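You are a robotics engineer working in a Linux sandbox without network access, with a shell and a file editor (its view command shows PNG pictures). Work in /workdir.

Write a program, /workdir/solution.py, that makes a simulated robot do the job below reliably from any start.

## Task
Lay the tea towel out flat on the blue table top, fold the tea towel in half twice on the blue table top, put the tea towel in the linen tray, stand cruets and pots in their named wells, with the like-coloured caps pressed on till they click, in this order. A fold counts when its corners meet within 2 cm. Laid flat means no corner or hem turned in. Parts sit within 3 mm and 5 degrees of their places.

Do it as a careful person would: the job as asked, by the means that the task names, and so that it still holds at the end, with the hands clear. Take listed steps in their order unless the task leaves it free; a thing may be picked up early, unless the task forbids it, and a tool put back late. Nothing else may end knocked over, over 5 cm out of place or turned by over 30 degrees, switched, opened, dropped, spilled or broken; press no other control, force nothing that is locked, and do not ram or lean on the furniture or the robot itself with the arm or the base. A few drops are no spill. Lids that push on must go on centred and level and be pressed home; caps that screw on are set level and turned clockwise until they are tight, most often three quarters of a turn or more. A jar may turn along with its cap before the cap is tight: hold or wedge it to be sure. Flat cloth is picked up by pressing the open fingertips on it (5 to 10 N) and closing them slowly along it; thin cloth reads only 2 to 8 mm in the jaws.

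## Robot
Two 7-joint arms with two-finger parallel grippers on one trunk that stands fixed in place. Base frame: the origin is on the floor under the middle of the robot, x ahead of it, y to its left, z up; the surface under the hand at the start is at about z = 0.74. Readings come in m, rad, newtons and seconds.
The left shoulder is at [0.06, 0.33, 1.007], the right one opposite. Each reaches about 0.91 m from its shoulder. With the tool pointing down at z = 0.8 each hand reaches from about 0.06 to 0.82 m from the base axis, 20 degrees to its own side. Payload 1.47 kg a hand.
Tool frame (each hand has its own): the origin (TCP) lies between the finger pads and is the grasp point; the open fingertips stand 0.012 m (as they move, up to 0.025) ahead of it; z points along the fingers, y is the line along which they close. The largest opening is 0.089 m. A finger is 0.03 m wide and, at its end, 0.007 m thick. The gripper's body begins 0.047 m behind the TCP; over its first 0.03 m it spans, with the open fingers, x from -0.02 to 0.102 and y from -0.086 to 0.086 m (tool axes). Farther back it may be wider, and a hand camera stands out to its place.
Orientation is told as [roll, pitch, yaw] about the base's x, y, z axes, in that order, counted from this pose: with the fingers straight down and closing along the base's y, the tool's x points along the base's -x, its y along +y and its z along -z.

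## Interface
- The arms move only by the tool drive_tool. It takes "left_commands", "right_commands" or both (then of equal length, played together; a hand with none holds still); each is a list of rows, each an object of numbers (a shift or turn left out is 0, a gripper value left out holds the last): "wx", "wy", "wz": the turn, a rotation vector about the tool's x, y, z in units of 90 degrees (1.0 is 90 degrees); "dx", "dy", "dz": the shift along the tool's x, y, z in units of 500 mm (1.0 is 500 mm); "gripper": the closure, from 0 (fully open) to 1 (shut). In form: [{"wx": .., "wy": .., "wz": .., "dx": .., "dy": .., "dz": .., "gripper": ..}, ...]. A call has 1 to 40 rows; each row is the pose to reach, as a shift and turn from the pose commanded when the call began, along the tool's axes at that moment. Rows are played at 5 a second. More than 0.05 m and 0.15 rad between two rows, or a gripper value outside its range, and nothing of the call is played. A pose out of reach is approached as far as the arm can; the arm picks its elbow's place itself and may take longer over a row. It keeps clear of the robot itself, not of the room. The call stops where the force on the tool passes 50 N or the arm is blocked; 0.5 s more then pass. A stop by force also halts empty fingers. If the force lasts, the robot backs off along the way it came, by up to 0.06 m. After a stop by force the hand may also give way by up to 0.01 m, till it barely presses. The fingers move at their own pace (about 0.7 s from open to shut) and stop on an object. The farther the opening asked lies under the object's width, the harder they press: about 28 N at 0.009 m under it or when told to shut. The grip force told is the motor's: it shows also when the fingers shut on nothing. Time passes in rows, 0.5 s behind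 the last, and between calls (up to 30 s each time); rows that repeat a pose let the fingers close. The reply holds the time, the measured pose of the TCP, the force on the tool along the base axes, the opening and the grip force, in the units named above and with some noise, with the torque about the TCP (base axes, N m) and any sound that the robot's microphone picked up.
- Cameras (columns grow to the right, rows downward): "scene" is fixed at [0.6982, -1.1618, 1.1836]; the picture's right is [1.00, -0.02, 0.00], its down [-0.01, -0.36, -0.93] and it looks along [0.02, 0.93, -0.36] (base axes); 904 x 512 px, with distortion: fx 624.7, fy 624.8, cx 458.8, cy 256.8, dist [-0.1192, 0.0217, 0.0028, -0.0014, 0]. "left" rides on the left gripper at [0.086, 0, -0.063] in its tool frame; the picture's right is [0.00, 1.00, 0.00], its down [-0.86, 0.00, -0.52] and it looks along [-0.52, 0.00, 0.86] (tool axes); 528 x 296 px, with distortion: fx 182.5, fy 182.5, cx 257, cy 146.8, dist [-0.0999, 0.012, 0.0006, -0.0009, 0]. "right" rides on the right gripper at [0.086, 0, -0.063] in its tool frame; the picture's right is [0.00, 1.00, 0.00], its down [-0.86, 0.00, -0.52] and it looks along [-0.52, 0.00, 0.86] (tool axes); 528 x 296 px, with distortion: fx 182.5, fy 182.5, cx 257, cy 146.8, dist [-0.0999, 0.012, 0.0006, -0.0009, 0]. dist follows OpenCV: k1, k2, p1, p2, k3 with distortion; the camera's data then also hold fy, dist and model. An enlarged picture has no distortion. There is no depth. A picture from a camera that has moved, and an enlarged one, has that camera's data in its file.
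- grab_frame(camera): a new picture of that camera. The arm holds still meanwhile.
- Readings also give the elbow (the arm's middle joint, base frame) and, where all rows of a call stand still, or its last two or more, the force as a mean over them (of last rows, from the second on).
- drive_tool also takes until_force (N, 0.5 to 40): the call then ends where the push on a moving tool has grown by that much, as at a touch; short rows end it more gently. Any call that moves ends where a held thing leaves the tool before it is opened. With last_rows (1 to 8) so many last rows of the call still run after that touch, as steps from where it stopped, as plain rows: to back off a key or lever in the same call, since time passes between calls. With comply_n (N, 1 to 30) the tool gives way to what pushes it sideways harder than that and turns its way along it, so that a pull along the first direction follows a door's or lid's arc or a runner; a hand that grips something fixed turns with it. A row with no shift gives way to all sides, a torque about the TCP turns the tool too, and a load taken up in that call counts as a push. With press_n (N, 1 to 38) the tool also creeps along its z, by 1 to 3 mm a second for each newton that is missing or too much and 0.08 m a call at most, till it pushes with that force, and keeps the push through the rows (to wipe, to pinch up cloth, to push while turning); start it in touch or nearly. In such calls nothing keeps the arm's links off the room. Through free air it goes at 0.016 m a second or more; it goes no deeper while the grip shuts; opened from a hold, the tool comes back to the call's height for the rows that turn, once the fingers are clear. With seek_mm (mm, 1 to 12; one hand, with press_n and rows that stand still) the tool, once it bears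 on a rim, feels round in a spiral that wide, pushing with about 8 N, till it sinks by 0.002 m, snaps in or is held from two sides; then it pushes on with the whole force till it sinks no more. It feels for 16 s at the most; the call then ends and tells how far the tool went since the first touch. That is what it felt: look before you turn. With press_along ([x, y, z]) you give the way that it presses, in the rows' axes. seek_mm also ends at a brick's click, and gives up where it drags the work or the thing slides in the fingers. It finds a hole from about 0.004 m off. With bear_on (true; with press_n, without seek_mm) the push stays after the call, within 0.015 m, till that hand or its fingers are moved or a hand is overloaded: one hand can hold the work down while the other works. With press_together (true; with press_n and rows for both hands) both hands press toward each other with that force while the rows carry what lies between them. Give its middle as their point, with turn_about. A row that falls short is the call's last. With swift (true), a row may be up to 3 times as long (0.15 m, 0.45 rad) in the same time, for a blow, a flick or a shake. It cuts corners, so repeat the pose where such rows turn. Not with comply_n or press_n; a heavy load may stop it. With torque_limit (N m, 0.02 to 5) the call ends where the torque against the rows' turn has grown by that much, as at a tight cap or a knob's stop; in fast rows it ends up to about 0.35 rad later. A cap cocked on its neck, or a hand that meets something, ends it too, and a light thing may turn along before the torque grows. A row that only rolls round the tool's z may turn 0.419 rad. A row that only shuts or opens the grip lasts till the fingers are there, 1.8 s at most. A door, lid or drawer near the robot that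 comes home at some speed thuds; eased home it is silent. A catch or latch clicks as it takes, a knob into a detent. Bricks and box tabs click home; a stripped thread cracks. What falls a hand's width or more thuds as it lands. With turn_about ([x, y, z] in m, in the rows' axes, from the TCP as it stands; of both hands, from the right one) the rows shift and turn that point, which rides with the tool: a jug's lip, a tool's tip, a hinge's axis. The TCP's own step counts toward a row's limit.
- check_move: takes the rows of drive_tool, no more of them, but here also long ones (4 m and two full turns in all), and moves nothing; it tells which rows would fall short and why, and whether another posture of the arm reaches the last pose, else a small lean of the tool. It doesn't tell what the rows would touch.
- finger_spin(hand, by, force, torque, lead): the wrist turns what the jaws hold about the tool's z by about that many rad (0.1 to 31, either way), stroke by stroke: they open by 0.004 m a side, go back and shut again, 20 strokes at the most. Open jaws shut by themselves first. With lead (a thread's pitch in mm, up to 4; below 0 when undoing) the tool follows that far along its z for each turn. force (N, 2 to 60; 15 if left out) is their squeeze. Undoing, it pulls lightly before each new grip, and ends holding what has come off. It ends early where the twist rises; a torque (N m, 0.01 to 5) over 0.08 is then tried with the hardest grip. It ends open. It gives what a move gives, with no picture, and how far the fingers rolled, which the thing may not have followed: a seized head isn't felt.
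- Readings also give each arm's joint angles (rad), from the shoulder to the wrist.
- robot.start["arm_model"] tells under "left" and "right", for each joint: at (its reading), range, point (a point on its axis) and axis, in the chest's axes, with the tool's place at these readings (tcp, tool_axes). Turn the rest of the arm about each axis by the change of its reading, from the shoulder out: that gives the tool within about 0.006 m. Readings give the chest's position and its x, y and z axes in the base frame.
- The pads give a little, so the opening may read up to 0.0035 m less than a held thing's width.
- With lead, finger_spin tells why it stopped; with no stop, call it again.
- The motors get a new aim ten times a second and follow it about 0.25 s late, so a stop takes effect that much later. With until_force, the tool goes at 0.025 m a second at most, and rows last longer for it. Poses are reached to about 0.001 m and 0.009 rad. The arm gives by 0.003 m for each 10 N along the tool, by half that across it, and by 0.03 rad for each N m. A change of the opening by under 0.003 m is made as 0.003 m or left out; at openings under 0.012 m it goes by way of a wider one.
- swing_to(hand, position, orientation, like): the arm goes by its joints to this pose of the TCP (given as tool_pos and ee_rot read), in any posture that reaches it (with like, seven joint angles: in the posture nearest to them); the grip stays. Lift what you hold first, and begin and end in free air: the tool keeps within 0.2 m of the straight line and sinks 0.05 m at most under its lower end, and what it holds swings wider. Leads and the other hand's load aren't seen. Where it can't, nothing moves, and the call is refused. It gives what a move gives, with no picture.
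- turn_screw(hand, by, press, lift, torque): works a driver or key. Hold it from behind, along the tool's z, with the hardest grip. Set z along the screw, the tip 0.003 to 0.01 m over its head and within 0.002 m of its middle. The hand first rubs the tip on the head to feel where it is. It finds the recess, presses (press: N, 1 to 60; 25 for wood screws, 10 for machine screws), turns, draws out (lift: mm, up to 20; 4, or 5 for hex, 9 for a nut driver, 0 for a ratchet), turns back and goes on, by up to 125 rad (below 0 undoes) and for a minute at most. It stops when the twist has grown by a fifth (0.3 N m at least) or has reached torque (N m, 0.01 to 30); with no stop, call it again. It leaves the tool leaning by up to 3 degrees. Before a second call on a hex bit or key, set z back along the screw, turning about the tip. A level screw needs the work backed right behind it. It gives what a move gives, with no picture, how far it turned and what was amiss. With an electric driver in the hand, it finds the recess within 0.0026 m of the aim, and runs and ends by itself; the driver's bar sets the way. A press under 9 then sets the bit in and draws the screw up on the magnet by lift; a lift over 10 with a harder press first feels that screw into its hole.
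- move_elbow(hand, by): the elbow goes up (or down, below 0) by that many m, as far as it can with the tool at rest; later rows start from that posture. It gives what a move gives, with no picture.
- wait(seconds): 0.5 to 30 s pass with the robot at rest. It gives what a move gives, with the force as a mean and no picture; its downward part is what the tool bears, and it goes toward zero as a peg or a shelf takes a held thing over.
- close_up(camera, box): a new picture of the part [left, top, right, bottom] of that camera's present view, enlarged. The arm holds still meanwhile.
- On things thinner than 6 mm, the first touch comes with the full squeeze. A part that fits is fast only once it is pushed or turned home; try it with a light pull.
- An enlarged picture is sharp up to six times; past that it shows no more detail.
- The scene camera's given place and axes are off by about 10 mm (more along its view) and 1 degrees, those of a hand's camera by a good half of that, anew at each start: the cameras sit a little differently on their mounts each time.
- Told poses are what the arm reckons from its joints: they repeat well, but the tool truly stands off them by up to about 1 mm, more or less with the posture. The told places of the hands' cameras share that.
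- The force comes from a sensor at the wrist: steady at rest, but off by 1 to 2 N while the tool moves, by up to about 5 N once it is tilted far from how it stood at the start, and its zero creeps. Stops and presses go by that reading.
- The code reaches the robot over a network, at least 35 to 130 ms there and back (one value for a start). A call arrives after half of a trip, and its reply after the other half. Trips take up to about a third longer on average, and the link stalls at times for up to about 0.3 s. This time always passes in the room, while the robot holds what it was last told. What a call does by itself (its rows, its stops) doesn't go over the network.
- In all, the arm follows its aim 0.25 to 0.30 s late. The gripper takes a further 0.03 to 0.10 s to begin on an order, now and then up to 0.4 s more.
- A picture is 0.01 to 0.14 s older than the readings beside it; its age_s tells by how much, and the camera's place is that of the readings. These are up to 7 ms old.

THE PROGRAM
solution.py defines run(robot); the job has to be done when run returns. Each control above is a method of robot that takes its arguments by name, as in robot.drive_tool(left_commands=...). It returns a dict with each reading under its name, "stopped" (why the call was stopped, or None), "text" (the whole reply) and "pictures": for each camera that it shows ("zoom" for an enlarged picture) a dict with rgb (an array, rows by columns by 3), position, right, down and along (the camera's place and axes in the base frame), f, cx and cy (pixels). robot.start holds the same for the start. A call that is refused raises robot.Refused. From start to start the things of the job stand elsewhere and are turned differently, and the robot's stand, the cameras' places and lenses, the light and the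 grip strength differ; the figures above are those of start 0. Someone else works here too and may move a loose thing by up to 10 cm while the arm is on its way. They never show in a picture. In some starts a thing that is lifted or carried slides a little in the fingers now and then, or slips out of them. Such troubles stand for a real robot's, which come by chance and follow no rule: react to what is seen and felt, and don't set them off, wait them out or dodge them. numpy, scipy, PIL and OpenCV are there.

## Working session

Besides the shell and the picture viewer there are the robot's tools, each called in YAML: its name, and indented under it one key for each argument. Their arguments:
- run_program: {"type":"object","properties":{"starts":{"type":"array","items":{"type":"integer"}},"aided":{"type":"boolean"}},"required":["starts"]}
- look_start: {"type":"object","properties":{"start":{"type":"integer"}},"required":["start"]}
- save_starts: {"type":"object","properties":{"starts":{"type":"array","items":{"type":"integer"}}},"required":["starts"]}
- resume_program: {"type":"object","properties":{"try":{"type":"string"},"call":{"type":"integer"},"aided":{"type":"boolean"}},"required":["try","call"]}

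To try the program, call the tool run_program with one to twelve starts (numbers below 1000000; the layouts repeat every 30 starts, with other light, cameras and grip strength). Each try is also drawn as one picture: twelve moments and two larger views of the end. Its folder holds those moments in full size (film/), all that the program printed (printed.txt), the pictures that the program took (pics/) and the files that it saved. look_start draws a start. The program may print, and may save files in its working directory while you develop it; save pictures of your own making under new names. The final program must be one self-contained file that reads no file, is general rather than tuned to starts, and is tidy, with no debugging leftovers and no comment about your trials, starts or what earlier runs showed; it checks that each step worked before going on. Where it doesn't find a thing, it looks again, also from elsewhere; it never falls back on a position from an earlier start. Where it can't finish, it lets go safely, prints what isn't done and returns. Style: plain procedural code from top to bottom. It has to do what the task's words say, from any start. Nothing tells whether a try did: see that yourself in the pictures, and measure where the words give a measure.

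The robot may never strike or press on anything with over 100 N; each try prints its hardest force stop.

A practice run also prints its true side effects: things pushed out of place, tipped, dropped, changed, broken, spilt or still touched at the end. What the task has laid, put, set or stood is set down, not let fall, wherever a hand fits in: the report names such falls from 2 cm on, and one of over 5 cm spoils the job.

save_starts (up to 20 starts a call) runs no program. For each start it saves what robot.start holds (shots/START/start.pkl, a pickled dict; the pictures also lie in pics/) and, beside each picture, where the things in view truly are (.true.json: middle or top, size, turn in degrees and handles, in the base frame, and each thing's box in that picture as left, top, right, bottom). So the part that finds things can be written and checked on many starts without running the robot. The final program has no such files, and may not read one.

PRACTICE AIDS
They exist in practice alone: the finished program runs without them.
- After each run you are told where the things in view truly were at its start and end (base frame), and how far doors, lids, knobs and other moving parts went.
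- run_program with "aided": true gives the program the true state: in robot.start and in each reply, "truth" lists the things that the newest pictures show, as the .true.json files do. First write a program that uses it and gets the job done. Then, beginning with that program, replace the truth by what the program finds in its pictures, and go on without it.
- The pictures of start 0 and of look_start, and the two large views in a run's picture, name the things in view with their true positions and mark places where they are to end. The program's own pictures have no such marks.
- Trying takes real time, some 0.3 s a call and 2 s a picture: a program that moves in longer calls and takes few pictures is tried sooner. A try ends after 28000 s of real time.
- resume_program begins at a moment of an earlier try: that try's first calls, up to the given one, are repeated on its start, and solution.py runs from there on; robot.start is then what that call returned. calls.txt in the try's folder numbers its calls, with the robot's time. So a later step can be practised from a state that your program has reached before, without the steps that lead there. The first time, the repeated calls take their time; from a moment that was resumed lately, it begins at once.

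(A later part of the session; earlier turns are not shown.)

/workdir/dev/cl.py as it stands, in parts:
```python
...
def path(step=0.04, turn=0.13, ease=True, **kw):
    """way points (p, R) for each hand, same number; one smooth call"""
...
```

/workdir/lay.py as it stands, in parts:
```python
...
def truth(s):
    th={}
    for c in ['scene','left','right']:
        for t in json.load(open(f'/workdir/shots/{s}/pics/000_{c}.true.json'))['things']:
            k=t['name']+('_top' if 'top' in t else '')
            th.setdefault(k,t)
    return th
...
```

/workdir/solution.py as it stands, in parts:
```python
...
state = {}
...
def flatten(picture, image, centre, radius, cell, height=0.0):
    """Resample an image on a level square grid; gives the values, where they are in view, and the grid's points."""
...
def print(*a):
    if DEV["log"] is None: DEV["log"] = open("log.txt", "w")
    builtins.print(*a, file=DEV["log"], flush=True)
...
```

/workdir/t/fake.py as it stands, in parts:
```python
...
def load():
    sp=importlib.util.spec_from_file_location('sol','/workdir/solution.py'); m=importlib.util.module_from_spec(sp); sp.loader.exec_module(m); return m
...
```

```bash
cd /workdir && cat om.py zm.py | head -60; ls runs/017_start4 runs/017_start4/pics | head -60; cut -c1-250 runs/017_start4/log.txt | sed -n 1,200p | grep -v see_towel | awk 'NR>66' | cut -c1-230
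```

```text
import sys,cv2,numpy as np,glob
# om.py cols size run-dirs/files : square montage of outline pictures
cols=int(sys.argv[1]); w=int(sys.argv[2]); ims=[]
fs=[f for a in sys.argv[3:] for f in (sorted(glob.glob(a+'/o*.png')) if not a.endswith('.png') else [a])]
for f in fs:
    im=cv2.imread(f); nz=np.argwhere(im.sum(2)>0); (a,b),(c,d)=nz.min(0),nz.max(0)+1; im=im[a:c,b:d]
    s=w/max(im.shape[:2]); im=cv2.resize(im,None,fx=s,fy=s,interpolation=cv2.INTER_AREA)[:w,:w]
    im=np.clip(im.astype(float)*min(2,200/np.percentile(im,97)),0,255).astype(np.uint8)
    o=np.zeros((w,w,3),np.uint8); o[:im.shape[0],:im.shape[1]]=im
    cv2.putText(o,f.split('start')[-1][:-4],(3,12),0,0.45,(0,255,255),1); ims.append(o)
while len(ims)%cols: ims.append(np.zeros_like(ims[0]))
cv2.imwrite('/workdir/v.png',np.vstack([np.hstack(ims[i:i+cols]) for i in range(0,len(ims),cols)]))
import sys,cv2,numpy as np,glob,json
# zm.py cols width run-dirs : montage of scene zooms
cols=int(sys.argv[1]); w=int(sys.argv[2]); ims=[]
for d in sys.argv[3:]:
    for f in sorted(glob.glob(d+'/pics/*_zoom.png')):
        j=json.load(open(f[:-4]+'.json'))
        p=j.get('position') or j.get('pos')
        if p[1]>-0.9: continue
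        im=cv2.imread(f); H,W=im.shape[:2]; im=im[:,W//6:W-W//6]
        im=cv2.resize(im,(w,int(w*im.shape[0]/im.shape[1])),interpolation=cv2.INTER_AREA)
        im=np.clip(im.astype(float)*min(2,200/np.percentile(im,97)),0,255).astype(np.uint8)
        cv2.putText(im,d.split('start')[-1]+'/'+f.split('/')[-1][:3],(3,12),0,0.45,(0,255,255),1); ims.append(im)
h=max(i.shape[0] for i in ims); ims=[np.pad(i,((0,h-i.shape[0]),(0,0),(0,0))) for i in ims]
while len(ims)%cols: ims.append(np.zeros_like(ims[0]))
cv2.imwrite('/workdir/v.png',np.vstack([np.hstack(ims[i:i+cols]) for i in range(0,len(ims),cols)]))
runs/017_start4:
calls.txt
film
film.png
log.txt
o006.png
o087.png
o100.png
pics
printed.txt
shots.pkl
solution.py

runs/017_start4/pics:
000_left.json
000_left.png
000_right.json
000_right.png
000_scene.json
000_scene.png
004_left.json
004_left.png
005_right.json
005_right.png
007_zoom.json
007_zoom.png
014_left.json
014_left.png
016_left.json
016_left.png
020_left.json
020_left.png
023_left.json
023_left.png
025_left.json
025_left.png
038_right.json
038_right.png
040_right.json
040_right.png
044_right.json
044_right.png
046_right.json
046_right.png
049_right.json
049_right.png
062_left.json
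062_left.png
064_left.json
064_left.png
068_left.json
068_left.png
070_left.json
070_left.png
073_left.json
073_left.png
086_right.json
086_right.png
088_right.json
088_right.png
span 0.5455045601710408
82 take_short_side t151/1121 L[659,260,875] F[0,0,0] g1.5/28 R[660,-261,876] F[0,1,-1] g1.5/28 C[[297,266,163],[147,111,1],[301,-305,87],[229,-163,1]] o0.31
83 take_short_side t153/1137 R[661,-120,806] F[0,0,0] g1.5/28 C[[296,266,163],[143,124,1],[312,-163,19],[237,-129,1]] o0.28
84 set_gap<let_go t155/1143 R[660,-120,806] F[0,0,-1] g49.6/0 C[[296,266,163],[143,124,1],[302,-162,23],[237,-129,1]] o0.28
85 rise<let_go t157/1150 R[660,-120,966] F[0,0,-1] g49.6/0 C[[296,266,163],[143,124,1],[315,-141,7],[237,-129,1]] o0.28
tip [0.506 0.118] [ 0.985 -0.17 ]
88 pinch<pinch_tip t166/1192 R[534,113,767] F[0,0,0] g49.6/0 C[[297,266,162],[143,124,1],[315,-141,8],[237,-129,1]] o0.28
89 pinch<pinch_tip t170/1211 R[536,114,767] F[1,0,5] g10.4/0 C[[297,266,162],[165,122,0],[318,-135,7],[238,-128,1]] o0.28
90 squeeze<pinch t172/1218 R[534,113,766] F[0,0,2] g3.6/1 C[[297,266,162],[166,120,0],[318,-132,7],[238,-128,1]] o0.28
91 set_gap<pinch t173/1222 R[534,113,766] F[0,0,0] g2.4/28 C[[297,266,162],[167,120,0],[318,-132,7],[238,-128,1]] o0.28
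92 take_short_side t178/1250 L[456,108,1286] F[0,-6,0] g1.5/28 R[456,-111,1284] F[0,6,-1] g2.8/28 C[[95,115,572],[95,-113,509],[139,-129,116],[138,-20,150]] o0.11
93 pull_taut<lay_away t179/1254 L[456,108,1286] F[0,-4,0] g1.5/28 R[455,-112,1284] F[0,4,-1] g2.8/28 STOP stopped in row 1 (right hand): the force on the tool changed by as much as was asked; the  C[[92,116,573],[94,-115,511],[153
span 0.2153409582114265
94 lay_away t182/1267 L[277,108,1144] F[0,-2,0] g1.5/29 R[275,-105,1146] F[0,2,-1] g2.4/28 C[[-83,113,432],[-92,-111,374],[-51,-130,-29],[-21,1,6]] o0.11
96 lay_away t188/1298 L[811,106,775] F[0,-1,0] g1.5/28 R[811,-107,775] F[0,0,-2] g2.4/27 C[[440,110,62],[458,-110,3],[84,-201,6],[87,-56,1]] o0.63
97 set_gap<let_go t189/1304 L[811,107,775] F[0,0,0] g49.6/0 R[812,-107,775] F[0,0,-2] g49.6/0 C[[434,130,40],[458,-109,2],[84,-201,6],[87,-56,1]] o0.65
98 rise<let_go t191/1311 L[808,106,963] F[0,0,0] g49.6/0 R[809,-107,962] F[0,0,-2] g49.6/0 C[[454,145,21],[458,-109,2],[84,-201,6],[87,-56,1]] o0.66
99 inspect t194/1315 L[531,-28,1105] F[0,0,0] g49.6/0 R[420,-361,1119] F[1,0,0] g49.6/0 C[[454,145,21],[458,-109,2],[84,-201,6],[87,-56,1]] o0.66
LOOK flat [[454, 145], [458, -109], [84, -201], [87, -56]] 0.66
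101 pinch<fold_lengthwise t198/1322 L[470,-71,766] F[6,18,5] g39.2/0 R[453,-183,765] F[-7,-19,4] g40.5/0 C[[454,145,21],[458,-109,2],[86,-200,8],[88,-56,1]] o0.66
TROUBLE the left hand did not get where it was sent
```

View /workdir/runs/017_start4/film.png

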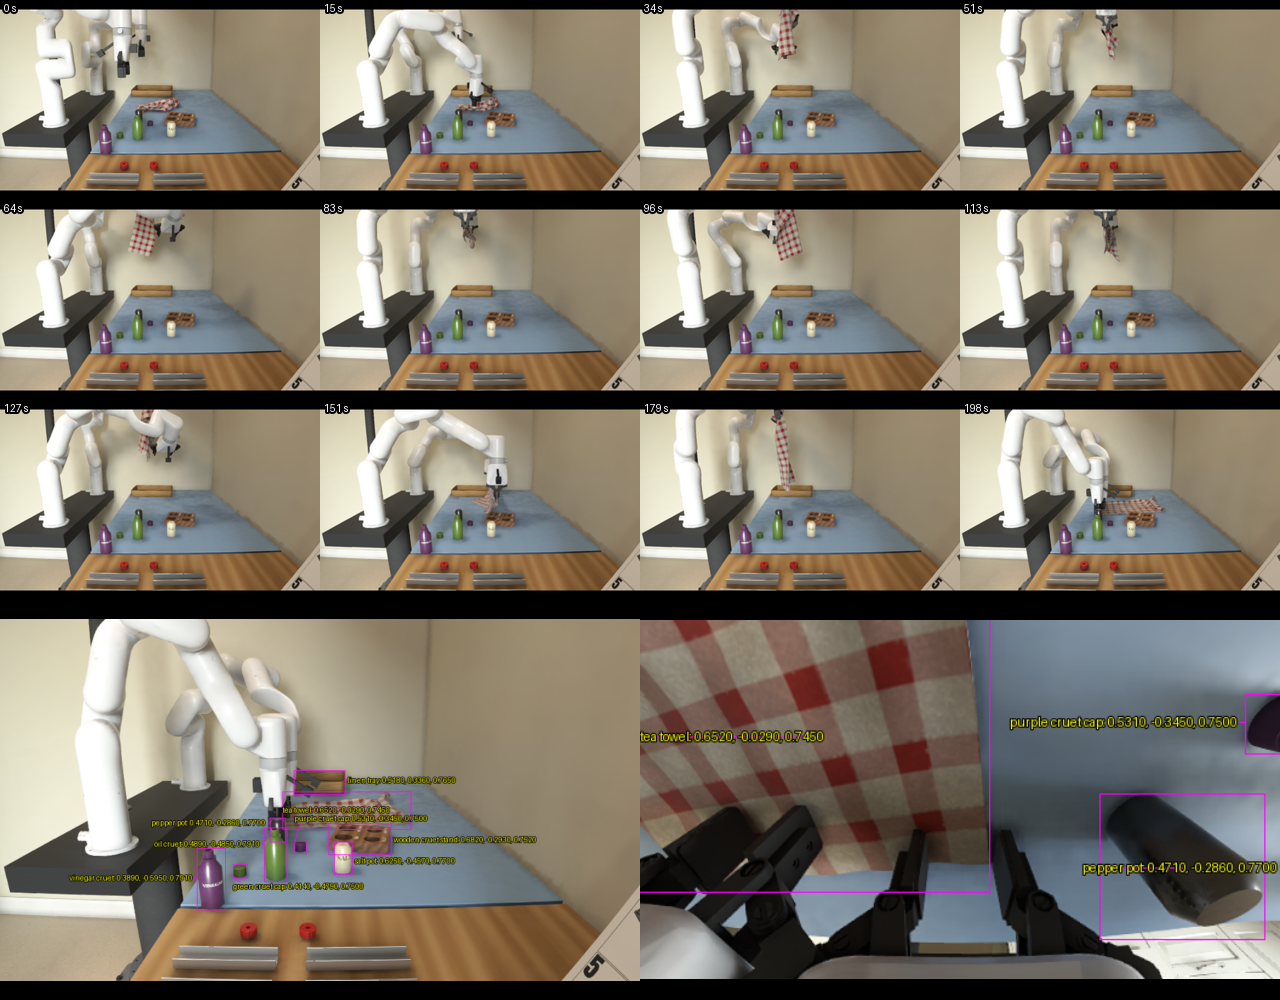

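```bash
cd /workdir && python3 om.py 4 380 runs/017_start4 runs/017_start2 runs/017_start14 runs/017_start21; for s in 2 14 21; do echo $s; grep -E 'C\[\[' runs/017_start$s/log.txt | tail -13 | cut -c1-210; done
```

```text
2
43 pull_taut<take_lowest_corner t86/693 L[510,345,1215] F[0,-2,0] g2.0/28 R[510,-224,1215] F[0,2,0] g2.0/29 STOP stopped in row 3 (left hand): the force on the tool changed by as much as was asked; the c C[[150
44 take_short_side t90/735 L[660,330,875] F[0,-1,0] g2.0/28 R[660,-212,875] F[0,0,0] g2.0/28 C[[299,292,133],[193,124,1],[300,-285,152],[159,-119,2]] o0.29
45 take_short_side t92/750 R[660,-60,805] F[0,0,0] g2.0/28 C[[300,292,134],[181,144,1],[300,-132,82],[170,-105,2]] o0.34
46 set_gap<let_go t94/759 R[660,-60,805] F[0,0,0] g50.0/0 C[[300,292,134],[181,144,1],[382,-66,21],[170,-105,2]] o0.34
47 rise<let_go t96/770 R[660,-60,965] F[0,0,0] g50.0/0 C[[300,292,134],[181,144,1],[382,-66,21],[170,-105,2]] o0.34
48 see_towel<pinch_tip t100/798 R[457,66,994] F[0,-1,0] g50.0/0 C[[300,292,134],[181,144,1],[382,-66,21],[170,-105,2]] o0.34
50 pinch<pinch_tip t106/838 R[575,195,771] F[0,0,0] g50.0/0 C[[300,292,134],[181,144,1],[382,-66,21],[170,-105,2]] o0.34
51 pinch<pinch_tip t109/863 R[577,197,769] F[1,0,5] g9.2/1 C[[300,292,134],[202,142,1],[381,-52,20],[170,-106,2]] o0.34
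52 squeeze<pinch t111/873 R[575,196,769] F[0,0,2] g3.2/2 C[[300,292,134],[204,142,1],[380,-50,20],[171,-106,2]] o0.33
53 set_gap<pinch t112/878 R[575,196,769] F[0,-1,2] g2.4/27 C[[300,292,134],[204,142,1],[380,-50,20],[171,-106,2]] o0.33
54 take_short_side t117/920 L[456,169,1286] F[1,-8,-1] g2.0/28 R[455,-49,1285] F[0,6,1] g2.4/28 C[[118,108,546],[106,-109,509],[121,-52,113],[134,-41,210]] o0.10
55 pull_taut<lay_away t118/932 L[455,167,1286] F[0,-5,0] g2.0/28 R[454,-49,1285] F[0,4,1] g2.4/28 STOP stopped in row 1 (left hand): the force on the tool changed by as much as was asked; the c C[[117,106,546],
56 lay_away t121/960 L[278,165,1143] F[0,-2,0] g2.0/28 R[277,-43,1143] F[0,2,0] g2.4/28 C[[-60,105,401],[-78,-108,367],[-69,-51,-35],[-44,-31,63]] o0.10
14
80 pull_taut<take_lowest_corner t146/1085 L[511,452,1213] F[0,-2,0] g1.6/28 R[508,-96,1214] F[0,1,0] g2.9/8 STOP stopped in row 2 (left hand): the force on the tool changed by as much as was asked; the c C[[147
81 take_short_side t150/1119 L[659,440,876] F[0,-1,1] g1.6/27 R[661,-80,876] F[0,0,0] g2.9/7 C[[291,268,60],[189,148,2],[301,-284,109],[171,-166,1]] o0.32
82 take_short_side t152/1135 R[658,59,805] F[0,0,0] g2.9/7 C[[293,265,57],[188,162,2],[300,-143,37],[189,-152,1]] o0.33
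83 set_gap<let_go t154/1142 R[658,59,805] F[0,0,0] g50.1/0 C[[295,264,56],[188,162,2],[301,-146,28],[189,-152,1]] o0.33
84 rise<let_go t156/1150 R[655,58,964] F[0,0,0] g50.1/0 C[[295,264,57],[188,162,2],[301,-146,28],[189,-152,1]] o0.33
85 see_towel<pinch_tip t160/1163 R[462,181,994] F[0,0,0] g50.1/0 C[[297,263,56],[188,163,2],[301,-146,28],[189,-152,1]] o0.33
87 pinch<pinch_tip t166/1189 R[573,318,771] F[0,0,2] g50.1/0 C[[297,263,56],[188,163,2],[301,-146,28],[189,-152,1]] o0.33
88 pinch<pinch_tip t184/1249 R[574,320,770] F[0,0,4] g8.1/0 C[[298,263,56],[194,161,1],[301,-145,28],[189,-152,1]] o0.33
89 squeeze<pinch t190/1270 R[573,322,771] F[0,0,0] g3.6/0 C[[298,263,56],[184,158,8],[301,-144,28],[189,-151,1]] o0.34
90 set_gap<pinch t191/1274 R[573,322,771] F[0,0,0] g1.6/28 C[[298,263,56],[185,157,7],[301,-144,28],[190,-151,1]] o0.34
91 take_short_side t197/1303 L[461,286,1286] F[1,-6,0] g2.3/28 R[452,63,1282] F[-1,6,0] g1.6/28 C[[105,95,469],[118,-103,494],[180,-167,116],[46,86,75]] o0.09
92 pull_taut<lay_away t198/1310 L[460,284,1286] F[0,-4,0] g2.3/28 R[452,62,1283] F[0,4,0] g1.6/28 STOP stopped in row 1 (left hand): the force on the tool changed by as much as was asked; the c C[[109,94,472],[
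93 lay_away t200/1321 L[276,285,1145] F[0,-3,0] g2.0/27 R[275,76,1144] F[0,3,1] g1.6/27 C[[-76,91,332],[-64,-94,352],[-68,-162,-32],[-84,128,-66]] o0.10
21
43 pull_taut<take_lowest_corner t81/640 L[460,458,1217] F[0,-1,0] g1.8/27 R[461,-118,1215] F[0,2,0] g2.1/27 STOP stopped in row 3 (right hand): the force on the tool changed by as much as was asked; the  C[[154
44 take_short_side t85/675 L[608,447,874] F[0,0,0] g1.8/27 R[610,-106,875] F[0,1,0] g2.1/27 C[[299,286,78],[174,141,1],[300,-287,106],[183,-153,2]] o0.31
45 take_short_side t87/691 R[610,51,806] F[0,0,0] g2.1/27 C[[300,286,78],[165,160,1],[300,-130,36],[197,-137,2]] o0.38
46 set_gap<let_go t88/700 R[610,51,805] F[0,0,0] g49.7/0 C[[300,286,78],[165,160,1],[297,-137,33],[197,-137,2]] o0.38
47 rise<let_go t90/711 R[609,50,964] F[0,0,0] g49.7/0 C[[300,286,78],[165,160,1],[285,-154,3],[197,-137,2]] o0.39
48 see_towel<pinch_tip t95/743 R[414,168,994] F[0,1,0] g50.0/0 C[[300,286,78],[165,160,1],[285,-154,3],[197,-137,2]] o0.39
50 pinch<pinch_tip t101/780 R[509,316,772] F[-1,0,1] g49.7/0 C[[300,286,78],[165,160,1],[285,-154,3],[197,-137,2]] o0.39
51 pinch<pinch_tip t109/828 R[509,319,771] F[-1,1,5] g10.1/0 C[[299,285,77],[183,158,0],[287,-147,3],[198,-136,2]] o0.39
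52 squeeze<pinch t111/840 R[509,318,771] F[-1,0,1] g3.2/4 C[[298,285,77],[186,154,1],[287,-146,3],[198,-136,2]] o0.38
53 set_gap<pinch t117/870 R[509,318,771] F[-1,0,1] g3.2/5 C[[298,285,77],[186,154,1],[287,-146,3],[198,-136,2]] o0.38
54 take_short_side t122/902 L[409,279,1286] F[0,-4,-1] g2.1/27 R[405,57,1285] F[-1,5,0] g3.8/5 C[[108,106,490],[120,-106,509],[138,-171,123],[68,99,82]] o0.08
55 pull_taut<lay_away t123/908 L[408,279,1286] F[0,-4,-1] g2.1/27 R[404,56,1286] F[-1,5,1] g2.8/27 STOP stopped in row 1 (right hand): the force on the tool changed by as much as was asked; the  C[[108,102,491]
56 lay_away t126/925 L[226,277,1145] F[0,-2,0] g2.1/26 R[226,64,1143] F[-1,3,0] g2.8/27 C[[-75,100,350],[-66,-111,362],[-57,-169,-35],[-200,65,4]] o0.12
```

View /workdir/v.png

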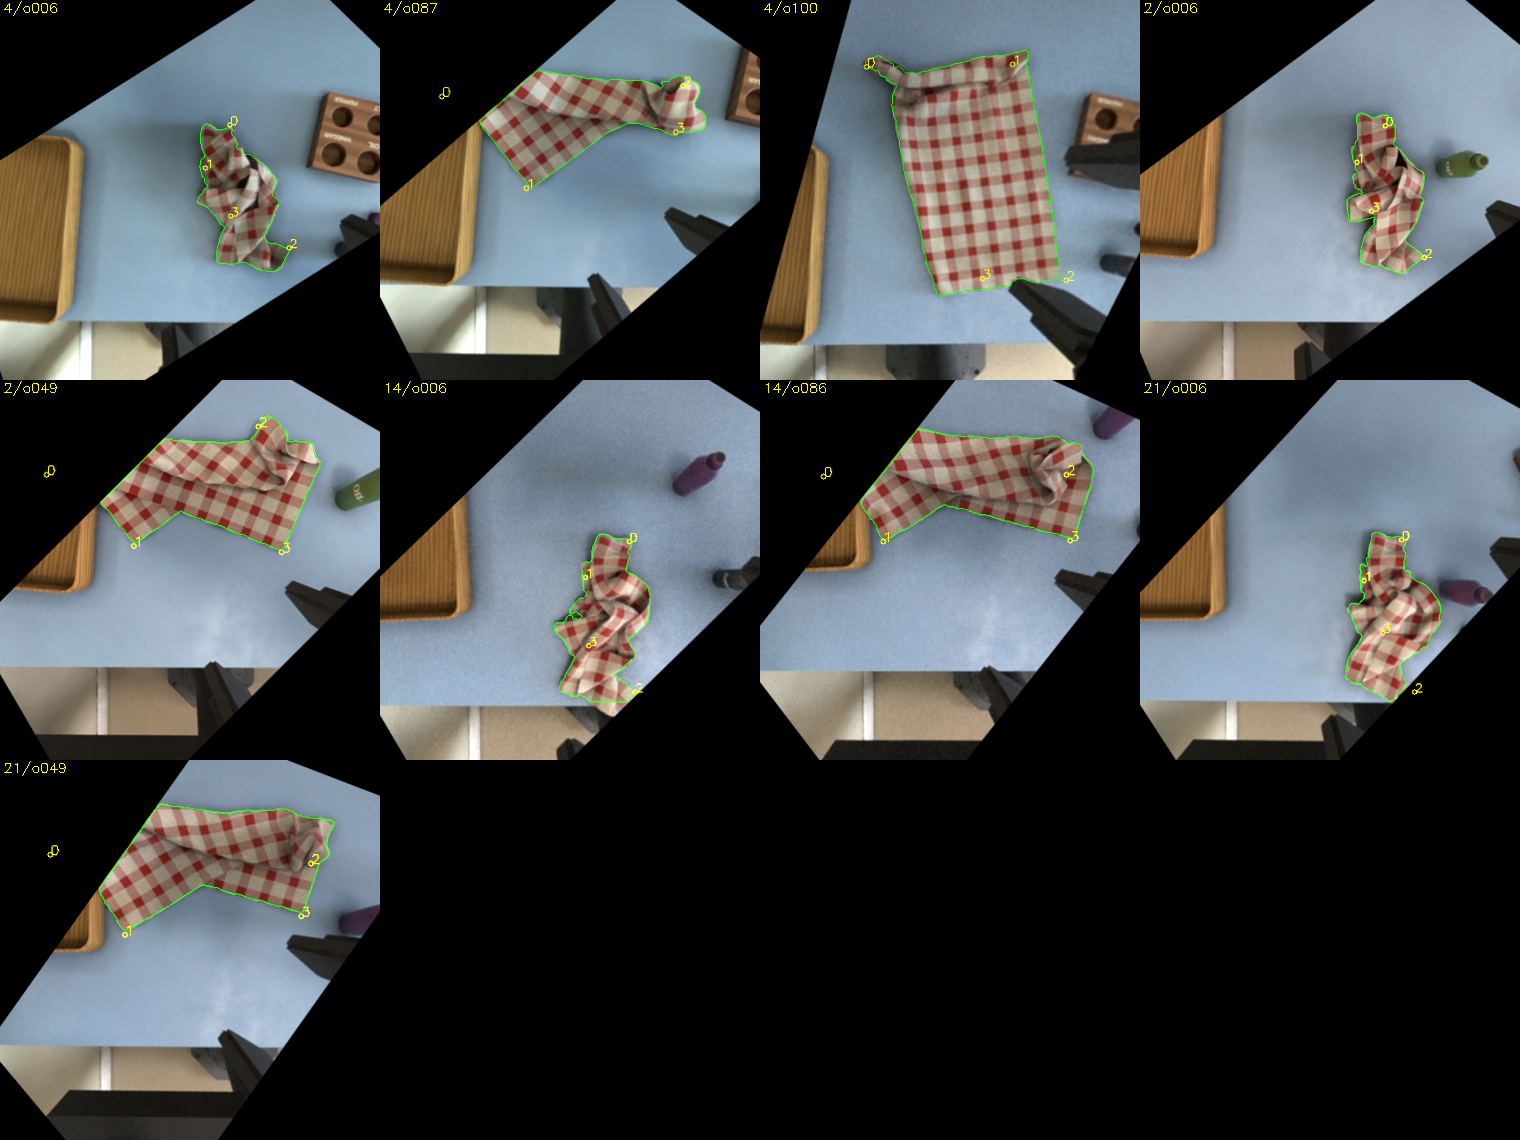

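```bash
cd /workdir && ls runs/017_start2/film runs/017_start2/pics | tr '\n' ' '; python3 - <<'E'
import cv2,numpy as np
ims=[cv2.imread(f'runs/017_start{s}/film.png')[620:] for s in (2,21,14)]
cv2.imwrite('v.png',np.vstack(ims))
E
```

```text
runs/017_start2/film: 00_0s.png 01_15s.png 02_25s.png 03_36s.png 04_54s.png 05_61s.png 06_72s.png 07_78s.png 08_92s.png 09_106s.png 10_112s.png 11_121s.png  runs/017_start2/pics: 000_left.json 000_left.png 000_right.json 000_right.png 000_scene.json 000_scene.png 004_left.json 004_left.png 005_right.json 005_right.png 007_zoom.json 007_zoom.png 014_left.json 014_left.png 016_left.json 016_left.png 020_left.json 020_left.png 023_left.json 023_left.png 025_left.json 025_left.png 038_right.json 038_right.png 040_right.json 040_right.png 043_right.json 043_right.png 045_right.json 045_right.png 048_right.json 048_right.png 063_zoom.json 063_zoom.png 074_zoom.json 074_zoom.png 
```

View /workdir/v.png

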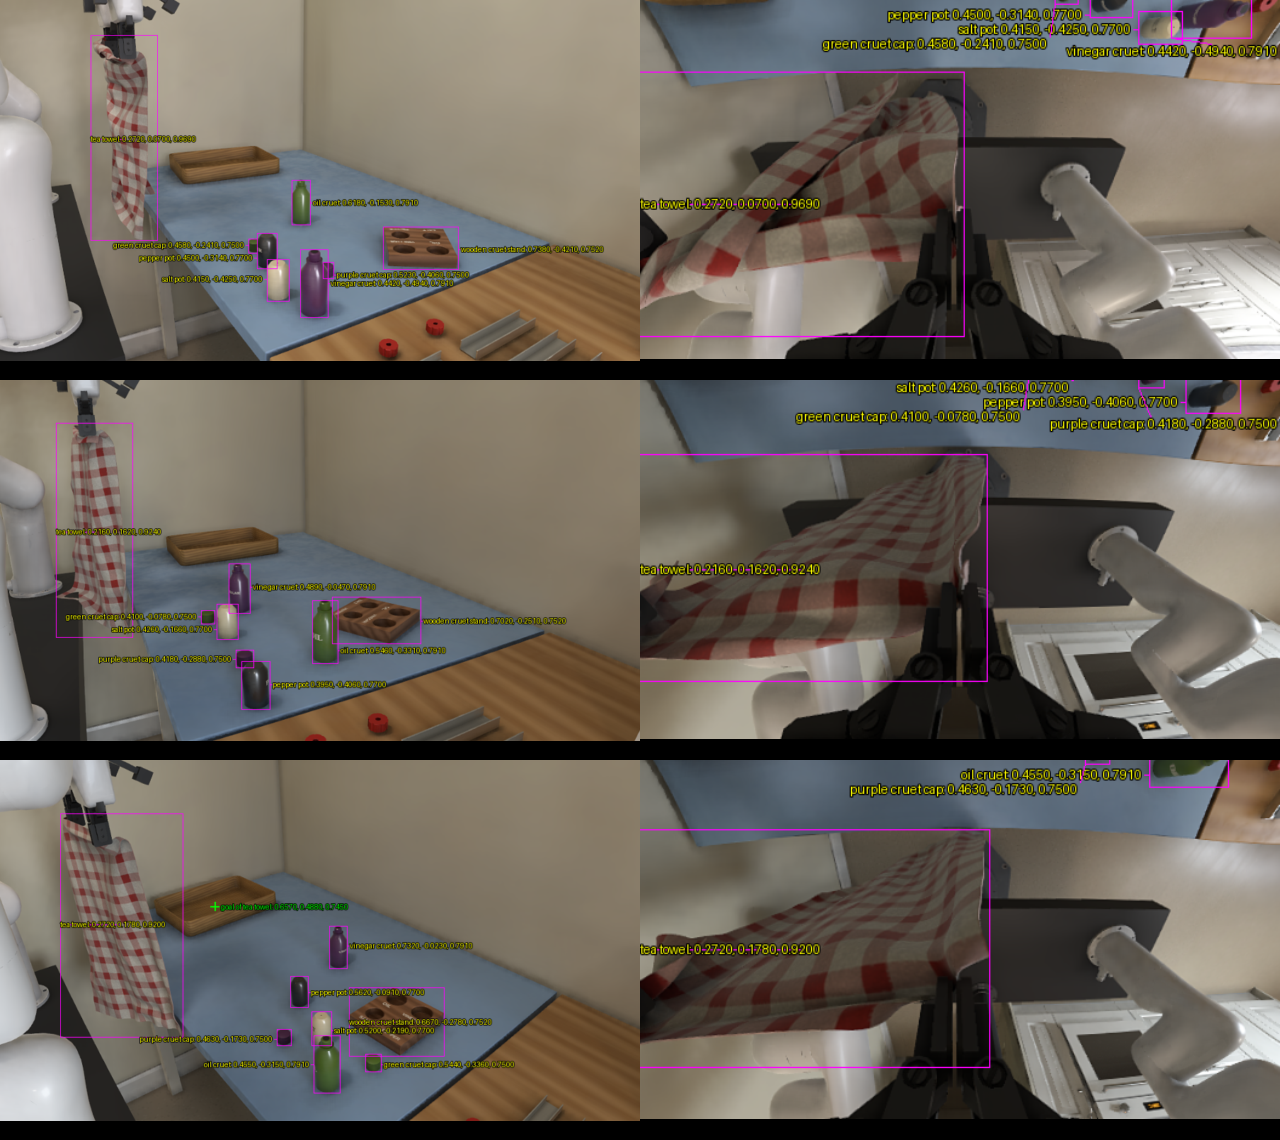

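```bash
cd /workdir && ls runs | tr '\n' ' '; echo; for s in 11 27; do echo $s; grep -E 'C\[\[|span|LOW' runs/013_start$s/log.txt | cut -c1-230 | tail -22; done; grep -n -A14 'def take_short_side' runs/013_start11/solution.py
```

```text
002_start1 004_start0 005_start0 005_start1 005_start2 005_start3 005_start4 005_start5 006_start0 006_start9 007_start1 007_start15 007_start25 008_start1 009_start0 009_start10 009_start12 009_start17 009_start24 009_start26 009_start29 009_start3 009_start4 009_start5 009_start7 009_start8 010_start11 010_start2 010_start25 010_start27 010_start4 010_start7 011_start0 011_start1 011_start10 011_start11 011_start2 011_start3 011_start4 011_start5 011_start6 011_start7 011_start8 011_start9 012_start0 012_start1 012_start11 012_start17 012_start25 012_start27 012_start4 012_start7 012_start9 013_start1 013_start11 013_start17 013_start25 013_start27 013_start4 013_start7 013_start9 014_start7 015_start7 016_start1 016_start11 016_start14 016_start2 016_start21 016_start4 016_start6 016_start7 017_start1 017_start11 017_start14 017_start2 017_start21 017_start4 
11
36 squeeze<close_lightly t68/356 R[548,104,1030] F[0,0,0] g2.9/28 C[[176,98,775],[178,96,560],[154,99,276],[100,103,369]] o0.07
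37 take_lowest_corner<take_opposite_corners t72/381 L[605,243,1216] F[-1,0,0] g2.6/28 R[603,-203,1213] F[0,0,0] g2.9/28 C[[201,233,446],[241,41,288],[197,-234,450],[159,-131,220]] o0.25
38 pull_taut<take_lowest_corner t76/400 L[605,311,1216] F[-1,-1,0] g2.6/28 R[603,-271,1213] F[0,2,0] g2.9/28 STOP stopped in row 4 (left hand): the force on the tool changed by as much as was asked; the c C[[201,301,446],[191,103,
span 0.5801005199339153
39 take_short_side t80/429 L[720,301,874] F[0,-1,0] g2.6/28 R[719,-263,874] F[0,0,0] g2.9/28 C[[310,291,104],[200,103,1],[309,-295,110],[183,-101,4]] o0.28
41 take_short_side t83/443 L[720,140,805] F[0,0,0] g2.6/28 C[[311,131,36],[210,84,1],[309,-295,111],[174,-128,3]] o0.34
42 set_gap<let_go t84/449 L[720,140,806] F[0,0,0] g49.9/0 C[[290,122,35],[210,84,1],[309,-295,111],[174,-128,3]] o0.34
43 rise<let_go t86/457 L[717,141,965] F[-1,0,0] g49.9/0 C[[283,122,24],[210,84,1],[309,-295,111],[174,-128,3]] o0.34
44 see_towel<pinch_tip t90/476 L[500,6,974] F[-1,1,0] g49.9/0 C[[283,122,24],[210,84,1],[309,-295,111],[174,-128,3]] o0.34
46 pinch<pinch_tip t95/498 L[617,-105,768] F[-1,0,0] g49.9/0 C[[283,122,24],[210,84,1],[309,-295,111],[174,-127,3]] o0.34
47 pinch<pinch_tip t99/518 L[618,-105,768] F[0,0,5] g10.9/0 C[[284,119,24],[210,84,1],[309,-295,111],[193,-125,1]] o0.34
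48 squeeze<close_lightly t101/527 L[617,-104,767] F[0,0,2] g3.5/0 C[[284,119,24],[210,84,1],[309,-295,111],[196,-124,1]] o0.34
49 squeeze<close_lightly t102/537 L[617,-104,767] F[0,0,1] g2.6/28 C[[284,119,24],[210,84,1],[309,-295,111],[197,-124,1]] o0.34
50 take_short_side t106/562 L[597,134,1282] F[-1,1,-1] g2.6/28 R[600,-93,1282] F[0,0,0] g2.9/28 C[[238,170,107],[130,-76,151],[200,-121,519],[197,113,507]] o0.11
51 pull_taut<lay_toward t108/572 L[596,155,1281] F[-1,-1,0] g2.6/28 R[600,-114,1282] F[0,2,0] g2.9/28 STOP stopped in row 2 (left hand): the force on the tool changed by as much as was asked; the c C[[206,145,103],[157,-118,156],[
span 0.2605611840279412
52 lay_toward t112/593 L[886,153,1242] F[-1,3,1] g2.6/28 R[887,-112,1242] F[0,1,0] g2.9/28 C[[520,136,79],[437,-133,140],[503,-138,497],[511,128,493]] o0.10
54 lay_toward t118/642 L[440,144,778] F[0,0,0] g2.6/28 R[440,-106,778] F[0,0,0] g2.9/28 C[[446,175,1],[381,-127,4],[29,-138,14],[24,127,3]] o0.84
55 set_gap<let_go t119/651 L[440,144,778] F[0,0,0] g49.9/0 R[440,-106,778] F[0,0,0] g50.6/0 C[[446,175,1],[381,-127,4],[9,-133,1],[8,138,1]] o0.86
56 rise<let_go t121/657 L[440,143,965] F[0,0,0] g49.9/0 R[440,-105,965] F[0,0,1] g50.6/0 C[[446,175,1],[381,-127,4],[9,-133,1],[4,136,1]] o0.86
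57 _run_code t124/663 R[421,-360,1121] F[-1,0,1] g50.6/0 C[[446,175,1],[381,-127,4],[9,-133,1],[4,136,1]] o0.86
58 see_towel t128/670 L[591,41,1104] F[-1,0,0] g49.9/0 C[[446,175,1],[381,-127,4],[9,-133,1],[4,136,1]] o0.86
27
36 squeeze<close_lightly t76/380 R[515,53,1035] F[0,0,-1] g3.6/0 C[[139,177,780],[155,83,547],[90,104,277],[175,204,388]] o0.09
37 squeeze<close_lightly t77/386 R[515,53,1035] F[0,0,0] g2.0/24 C[[139,177,780],[156,82,547],[90,103,277],[176,200,387]] o0.09
38 take_lowest_corner<take_opposite_corners t81/410 L[629,168,1214] F[0,0,-1] g2.3/24 R[600,-275,1215] F[0,0,0] g2.0/24 C[[196,234,461],[215,113,215],[197,-239,469],[192,-113,189]] o0.22
39 pull_taut<take_lowest_corner t85/431 L[634,237,1214] F[0,-1,-1] g2.3/24 R[595,-344,1215] F[0,2,0] g2.0/24 STOP stopped in row 4 (left hand): the force on the tool changed by as much as was asked; the c C[[196,303,461],[190,90,2
span 0.5794467808988836
40 take_short_side t90/459 L[747,220,874] F[0,0,0] g2.3/24 R[711,-344,875] F[0,1,0] g2.0/24 C[[307,294,122],[177,93,1],[312,-300,130],[154,-99,2]] o0.33
42 take_short_side t91/472 L[735,60,805] F[0,1,0] g2.3/24 C[[307,134,52],[185,70,1],[312,-300,130],[148,-118,2]] o0.38
43 set_gap<let_go t93/477 L[735,60,804] F[0,1,0] g50.4/0 C[[288,125,52],[185,70,1],[312,-300,130],[148,-118,2]] o0.38
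44 rise<let_go t94/484 L[734,61,965] F[0,1,0] g50.4/0 C[[268,76,20],[185,70,1],[312,-300,130],[148,-118,2]] o0.38
45 see_towel<pinch_tip t99/503 L[510,-59,973] F[0,0,0] g50.4/0 C[[268,76,20],[185,70,1],[312,-300,130],[148,-118,2]] o0.38
47 pinch<pinch_tip t104/528 L[595,-166,770] F[0,1,0] g50.4/0 C[[268,76,20],[185,70,1],[312,-300,130],[148,-118,2]] o0.38
48 pinch<pinch_tip t107/543 L[595,-169,769] F[-1,0,6] g9.5/0 C[[266,70,20],[182,70,1],[312,-300,130],[166,-118,0]] o0.38
49 squeeze<close_lightly t109/552 L[595,-168,769] F[0,0,2] g2.9/4 C[[265,70,20],[182,71,1],[312,-300,130],[170,-117,1]] o0.37
50 take_short_side t112/579 L[614,63,1280] F[0,1,-1] g2.9/4 R[603,-167,1283] F[0,0,0] g2.0/24 C[[208,155,96],[276,-124,142],[192,-130,536],[199,118,503]] o0.11
51 pull_taut<lay_toward t114/588 L[616,84,1280] F[0,0,0] g2.9/4 R[602,-187,1283] F[0,0,0] g2.0/24 STOP stopped in row 2 (right hand): the force on the tool changed by as much as was asked; the  C[[230,143,93],[233,-154,144],[193,-
span 0.2622597080962029
52 lay_toward t117/613 L[875,62,1242] F[0,1,0] g2.9/4 R[859,-203,1250] F[0,0,-1] g1.6/24 C[[505,139,74],[481,-159,126],[454,-147,505],[483,130,490]] o0.10
54 lay_toward t123/660 L[461,83,776] F[0,1,0] g2.9/4 R[443,-167,777] F[0,0,0] g1.6/24 C[[460,147,3],[393,-160,7],[31,-141,32],[22,132,1]] o0.83
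55 set_gap<let_go t124/667 L[461,84,776] F[0,1,0] g49.7/0 R[443,-167,777] F[0,0,0] g49.7/0 C[[460,147,3],[393,-160,7],[47,-144,25],[4,140,1]] o0.84
56 rise<let_go t126/676 L[462,83,965] F[0,1,0] g49.7/0 R[443,-167,965] F[0,0,0] g49.7/0 C[[460,147,3],[393,-160,7],[26,-142,1],[4,140,1]] o0.85
57 _run_code t130/681 R[420,-360,1119] F[0,0,0] g49.7/0 C[[460,147,3],[393,-160,7],[26,-142,1],[4,140,1]] o0.85
58 see_towel t134/687 L[604,-31,1104] F[0,0,0] g49.7/0 C[[460,147,3],[393,-160,7],[26,-142,1],[4,140,1]] o0.85
597:def take_short_side(span, keeper):
598-    """From two opposite corners, lay the other two on the table and change one hand over to the keeper's neighbour."""
599-    changer, side, yaw = OTHER[keeper], SIDE[keeper], state["bay"][1]
600-    carry(level_route(span - 0.015, [(0.04, 0.33), (0.23, 0.14), (0.31, 0.11)]), step=0.03)
601-    peek()  #dev
602-    carry({changer: [(bay(0.31, -0.12 * side, 0.04), azimuth_of(changer))]})
603-    let_go([changer], 0.2)
604-    pinch_tip(changer, bay(0.14, 0.05 * side), heading(yaw + 145 * side), yaw - 90 * side)
605-    carry({keeper: [(bay(0.25, 0.18 * side, 0.25), yaw + 90 * side), (bay(0.2, 0.11 * side, 0.52), yaw + 90 * side)],
606-           changer: [(bay(0.12, -0.02 * side, 0.25), yaw - 90 * side), (bay(0.2, -0.11 * side, 0.52), yaw - 90 * side)]})
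607-
608-
609-def take_near_corners(variant):
610-    yaw = state["bay"][1]
611-    travel({"right": [rest_pose("right")]})
```

```bash
cd /workdir && python3 - <<'E'
import pickle,cv2,numpy as np
rows=[]
for s in (4,11,14,2,21):
    sh=pickle.load(open(f'runs/017_start{s}/shots.pkl','rb'))
    ims=[]
    for k in (0,1,5,6,8):
        p=sh[k]; im=p['rgb'][:,110:420,::-1].copy()
        im=np.clip(im.astype(float)*min(2,200/np.percentile(im,97)),0,255).astype(np.uint8)
        ax=np.stack([p['right'],p['down'],p['along']],1)
        for t in p['truth']:
            if t['name']=='tea towel':
                for i,c in enumerate(t['own_corners']):
                    l=(np.array(c)-p['position'])@ax
                    if l[2]>0.02:
                        x,y=l[:2]/l[2]; r=1-0.1*(x*x+y*y)+0.012*(x*x+y*y)**2
                        u=(int(p['f']*x*r+p['cx'])-110,int(p['f']*y*r+p['cy'])); cv2.putText(im,str(i),u,0,0.5,(0,255,255)); cv2.circle(im,u,2,(0,255,255))
        cv2.putText(im,f'{s}/{k}',(3,12),0,0.45,(0,255,0)); ims.append(im)
    rows.append(np.hstack(ims))
cv2.imwrite('v.png',np.vstack(rows))
E
```

```text
(no output)
```

View /workdir/v.png

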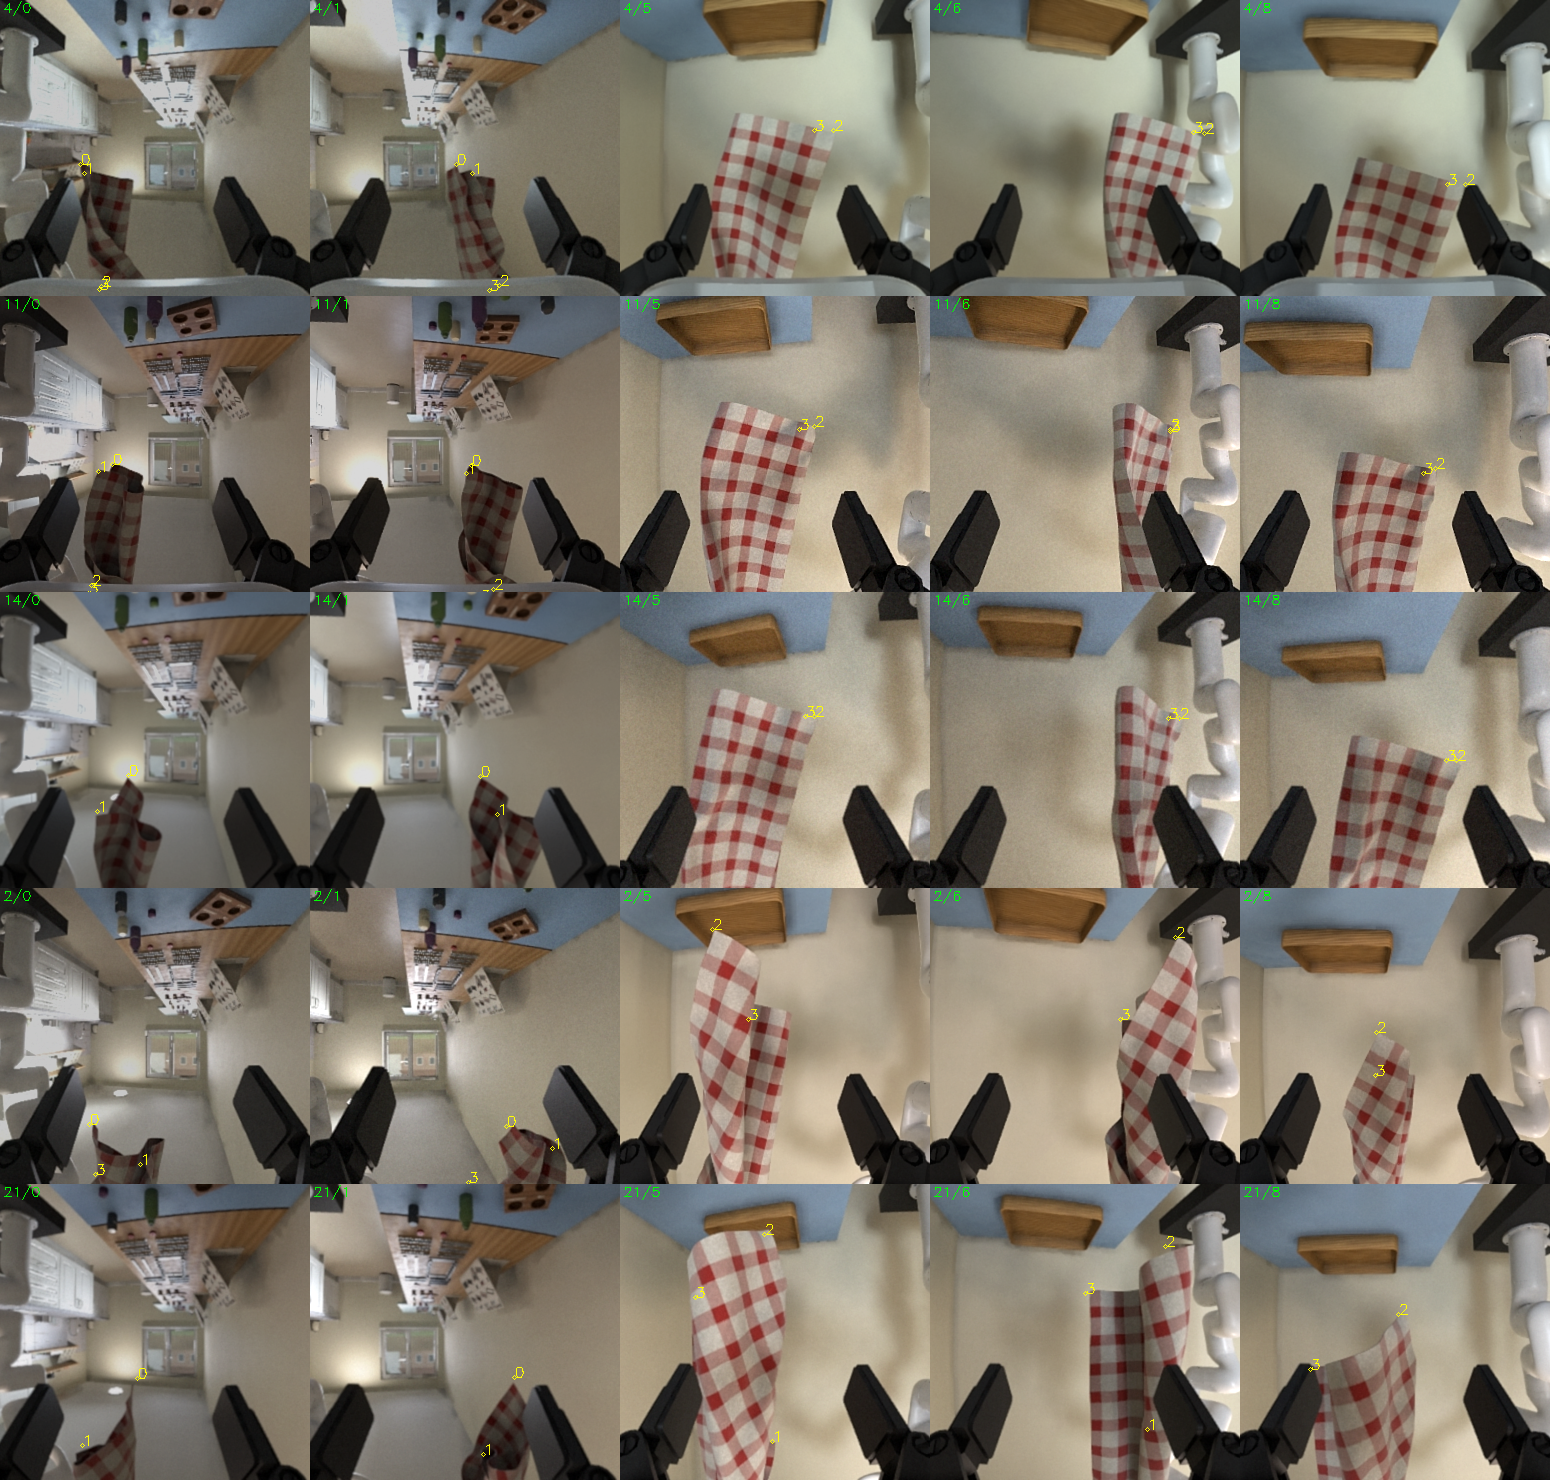

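```bash
cd /workdir && cat t/hang3.py | head -20; python3 - <<'E'
import sys; sys.path.insert(0,'.')
import pickle,cv2,numpy as np,json,glob
import solution as S
from lay import truth
S.state['mount']={h:np.zeros(6) for h in S.HANDS}
ims=[]
for s in range(12):
    sh=pickle.load(open(f'runs/011_start{s}/shots.pkl','rb'))
    p=[q for q in sh if q['tag']=='heap']
    if not p: continue
    p=p[0]; T=truth(s); t=T['tea towel'] if isinstance(T,dict) else [x for x in T if x['name']=='tea towel'][0]
    c=np.array(t['centre'])
    im=S.flatten(p,p['rgb'],c,0.19,0.001,0.005)[0][...,::-1].copy()
    im=np.clip(im.astype(float)*min(2,200/np.percentile(im,97)),0,255).astype(np.uint8)
    for i,k in enumerate(t['own_corners']):
        u=(int((c[1]+.19-k[1])/.001),int((c[0]+.19-k[0])/.001)); cv2.circle(im,u,3,(0,255,255)); cv2.putText(im,'%d:%d'%(i,(k[2]-.74)*1000),u,0,0.45,(0,255,255))
    cv2.putText(im,str(s),(3,12),0,0.45,(0,255,0)); ims.append(im[:380,:380])
while len(ims)%4: ims.append(ims[0]*0)
cv2.imwrite('v.png',np.vstack([np.hstack(ims[i:i+4]) for i in range(0,len(ims),4)]))
for s in range(30):
    T=truth(s); t=T['tea towel'] if isinstance(T,dict) else [x for x in T if x['name']=='tea towel'][0]
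    c=np.array(t['own_corners']); print(s,np.round((c-[*t['centre'][:2],.74])*1000).astype(int).tolist())
E
```

```text
import pickle,glob,sys,cv2,numpy as np,time
sys.path.insert(0,'/workdir/t'); from fake import load
m=load(); m.state['mount']={h:np.zeros(6) for h in m.HANDS}
for g,n in (('013_*',4),('016_start1',5)):
  for f in sorted(glob.glob('/workdir/runs/%s/shots.pkl'%g)):
    S=[p for p in pickle.load(open(f,'rb')) if 'plumb' in p]
    for i in range(0,len(S),n):
        C=np.array(next(t for t in S[i+3]['truth'] if t['name']=='tea towel')['own_corners']); k=np.argmin(C[:,2])
        print(f.split('start')[1].split('/')[0],'c',k,*[np.round(1000*(m.lowest_point(P,S[i]['plumb'])-C[k])) for P in (S[i+2:i+n],)],end=' | ')
0 [[130, 4, 2], [46, 49, 1], [-107, -102, 3], [-51, -11, 25]]
1 [[124, 0, 2], [40, 43, 1], [-127, -83, 36], [-42, 4, 40]]
2 [[117, -8, 1], [50, 45, 1], [-126, -80, 1], [-40, 18, 56]]
3 [[111, 51, 2], [14, 75, 1], [-63, -135, 4], [-45, 14, 18]]
4 [[119, 3, 3], [39, 48, 1], [-107, -106, 9], [-49, 2, 39]]
5 [[126, 22, 2], [36, 50, 1], [-106, -123, 5], [-47, -23, 18]]
6 [[116, 36, 1], [28, 53, 1], [-102, -123, 7], [-72, -74, 9]]
7 [[131, 25, 1], [41, 49, 1], [-120, -100, 37], [-103, -108, 18]]
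8 [[117, 33, 3], [26, 63, 1], [-88, -122, 6], [-45, -11, 28]]
9 [[114, 47, 1], [23, 63, 1], [-80, -126, 3], [-53, -22, 17]]
10 [[114, 15, 1], [37, 55, 1], [-101, -115, 9], [-29, 61, 8]]
11 [[133, 18, 3], [45, 49, 1], [-105, -110, 5], [-94, -95, 9]]
12 [[120, -21, 1], [42, 27, 1], [-145, -65, 1], [-105, -54, 1]]
13 [[115, -21, 2], [53, 40, 1], [-134, -70, 1], [-51, 10, 19]]
14 [[137, -54, 3], [70, 27, 1], [-141, -65, 1], [-56, 21, 27]]
15 [[122, 31, 2], [34, 54, 1], [-112, -121, 2], [-71, -71, 11]]
16 [[119, -9, 1], [52, 44, 1], [-125, -78, 4], [-110, -79, 2]]
17 [[122, 18, 1], [31, 45, 1], [-114, -87, 21], [-42, 35, 44]]
18 [[131, 32, 1], [32, 40, 1], [-113, -105, 1], [-39, 42, 30]]
19 [[95, 36, 1], [15, 74, 1], [-82, -124, 25], [-72, 36, 21]]
20 [[123, -25, 1], [48, 30, 1], [-140, -59, 28], [-44, 15, 34]]
21 [[131, -34, 3], [56, 35, 1], [-150, -58, 4], [-40, 0, 23]]
22 [[133, -30, 1], [51, 42, 1], [-89, -67, 5], [-52, -2, 21]]
23 [[132, 39, 1], [28, 38, 1], [-83, -123, 4], [-52, -116, 1]]
24 [[125, 14, 1], [41, 52, 1], [-115, -118, 5], [-57, -11, 24]]
25 [[124, 2, 1], [50, 57, 1], [-131, -90, 14], [-88, -66, 1]]
26 [[122, 30, 1], [32, 66, 1], [-67, -110, 7], [-95, -60, 31]]
27 [[114, -20, 1], [57, 38, 1], [-143, -64, 1], [-42, 10, 24]]
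28 [[125, -31, 1], [55, 28, 1], [-154, -62, 13], [-26, 60, 18]]
29 [[110, 42, 1], [18, 67, 1], [-84, -124, 25], [-83, -115, 9]]
```

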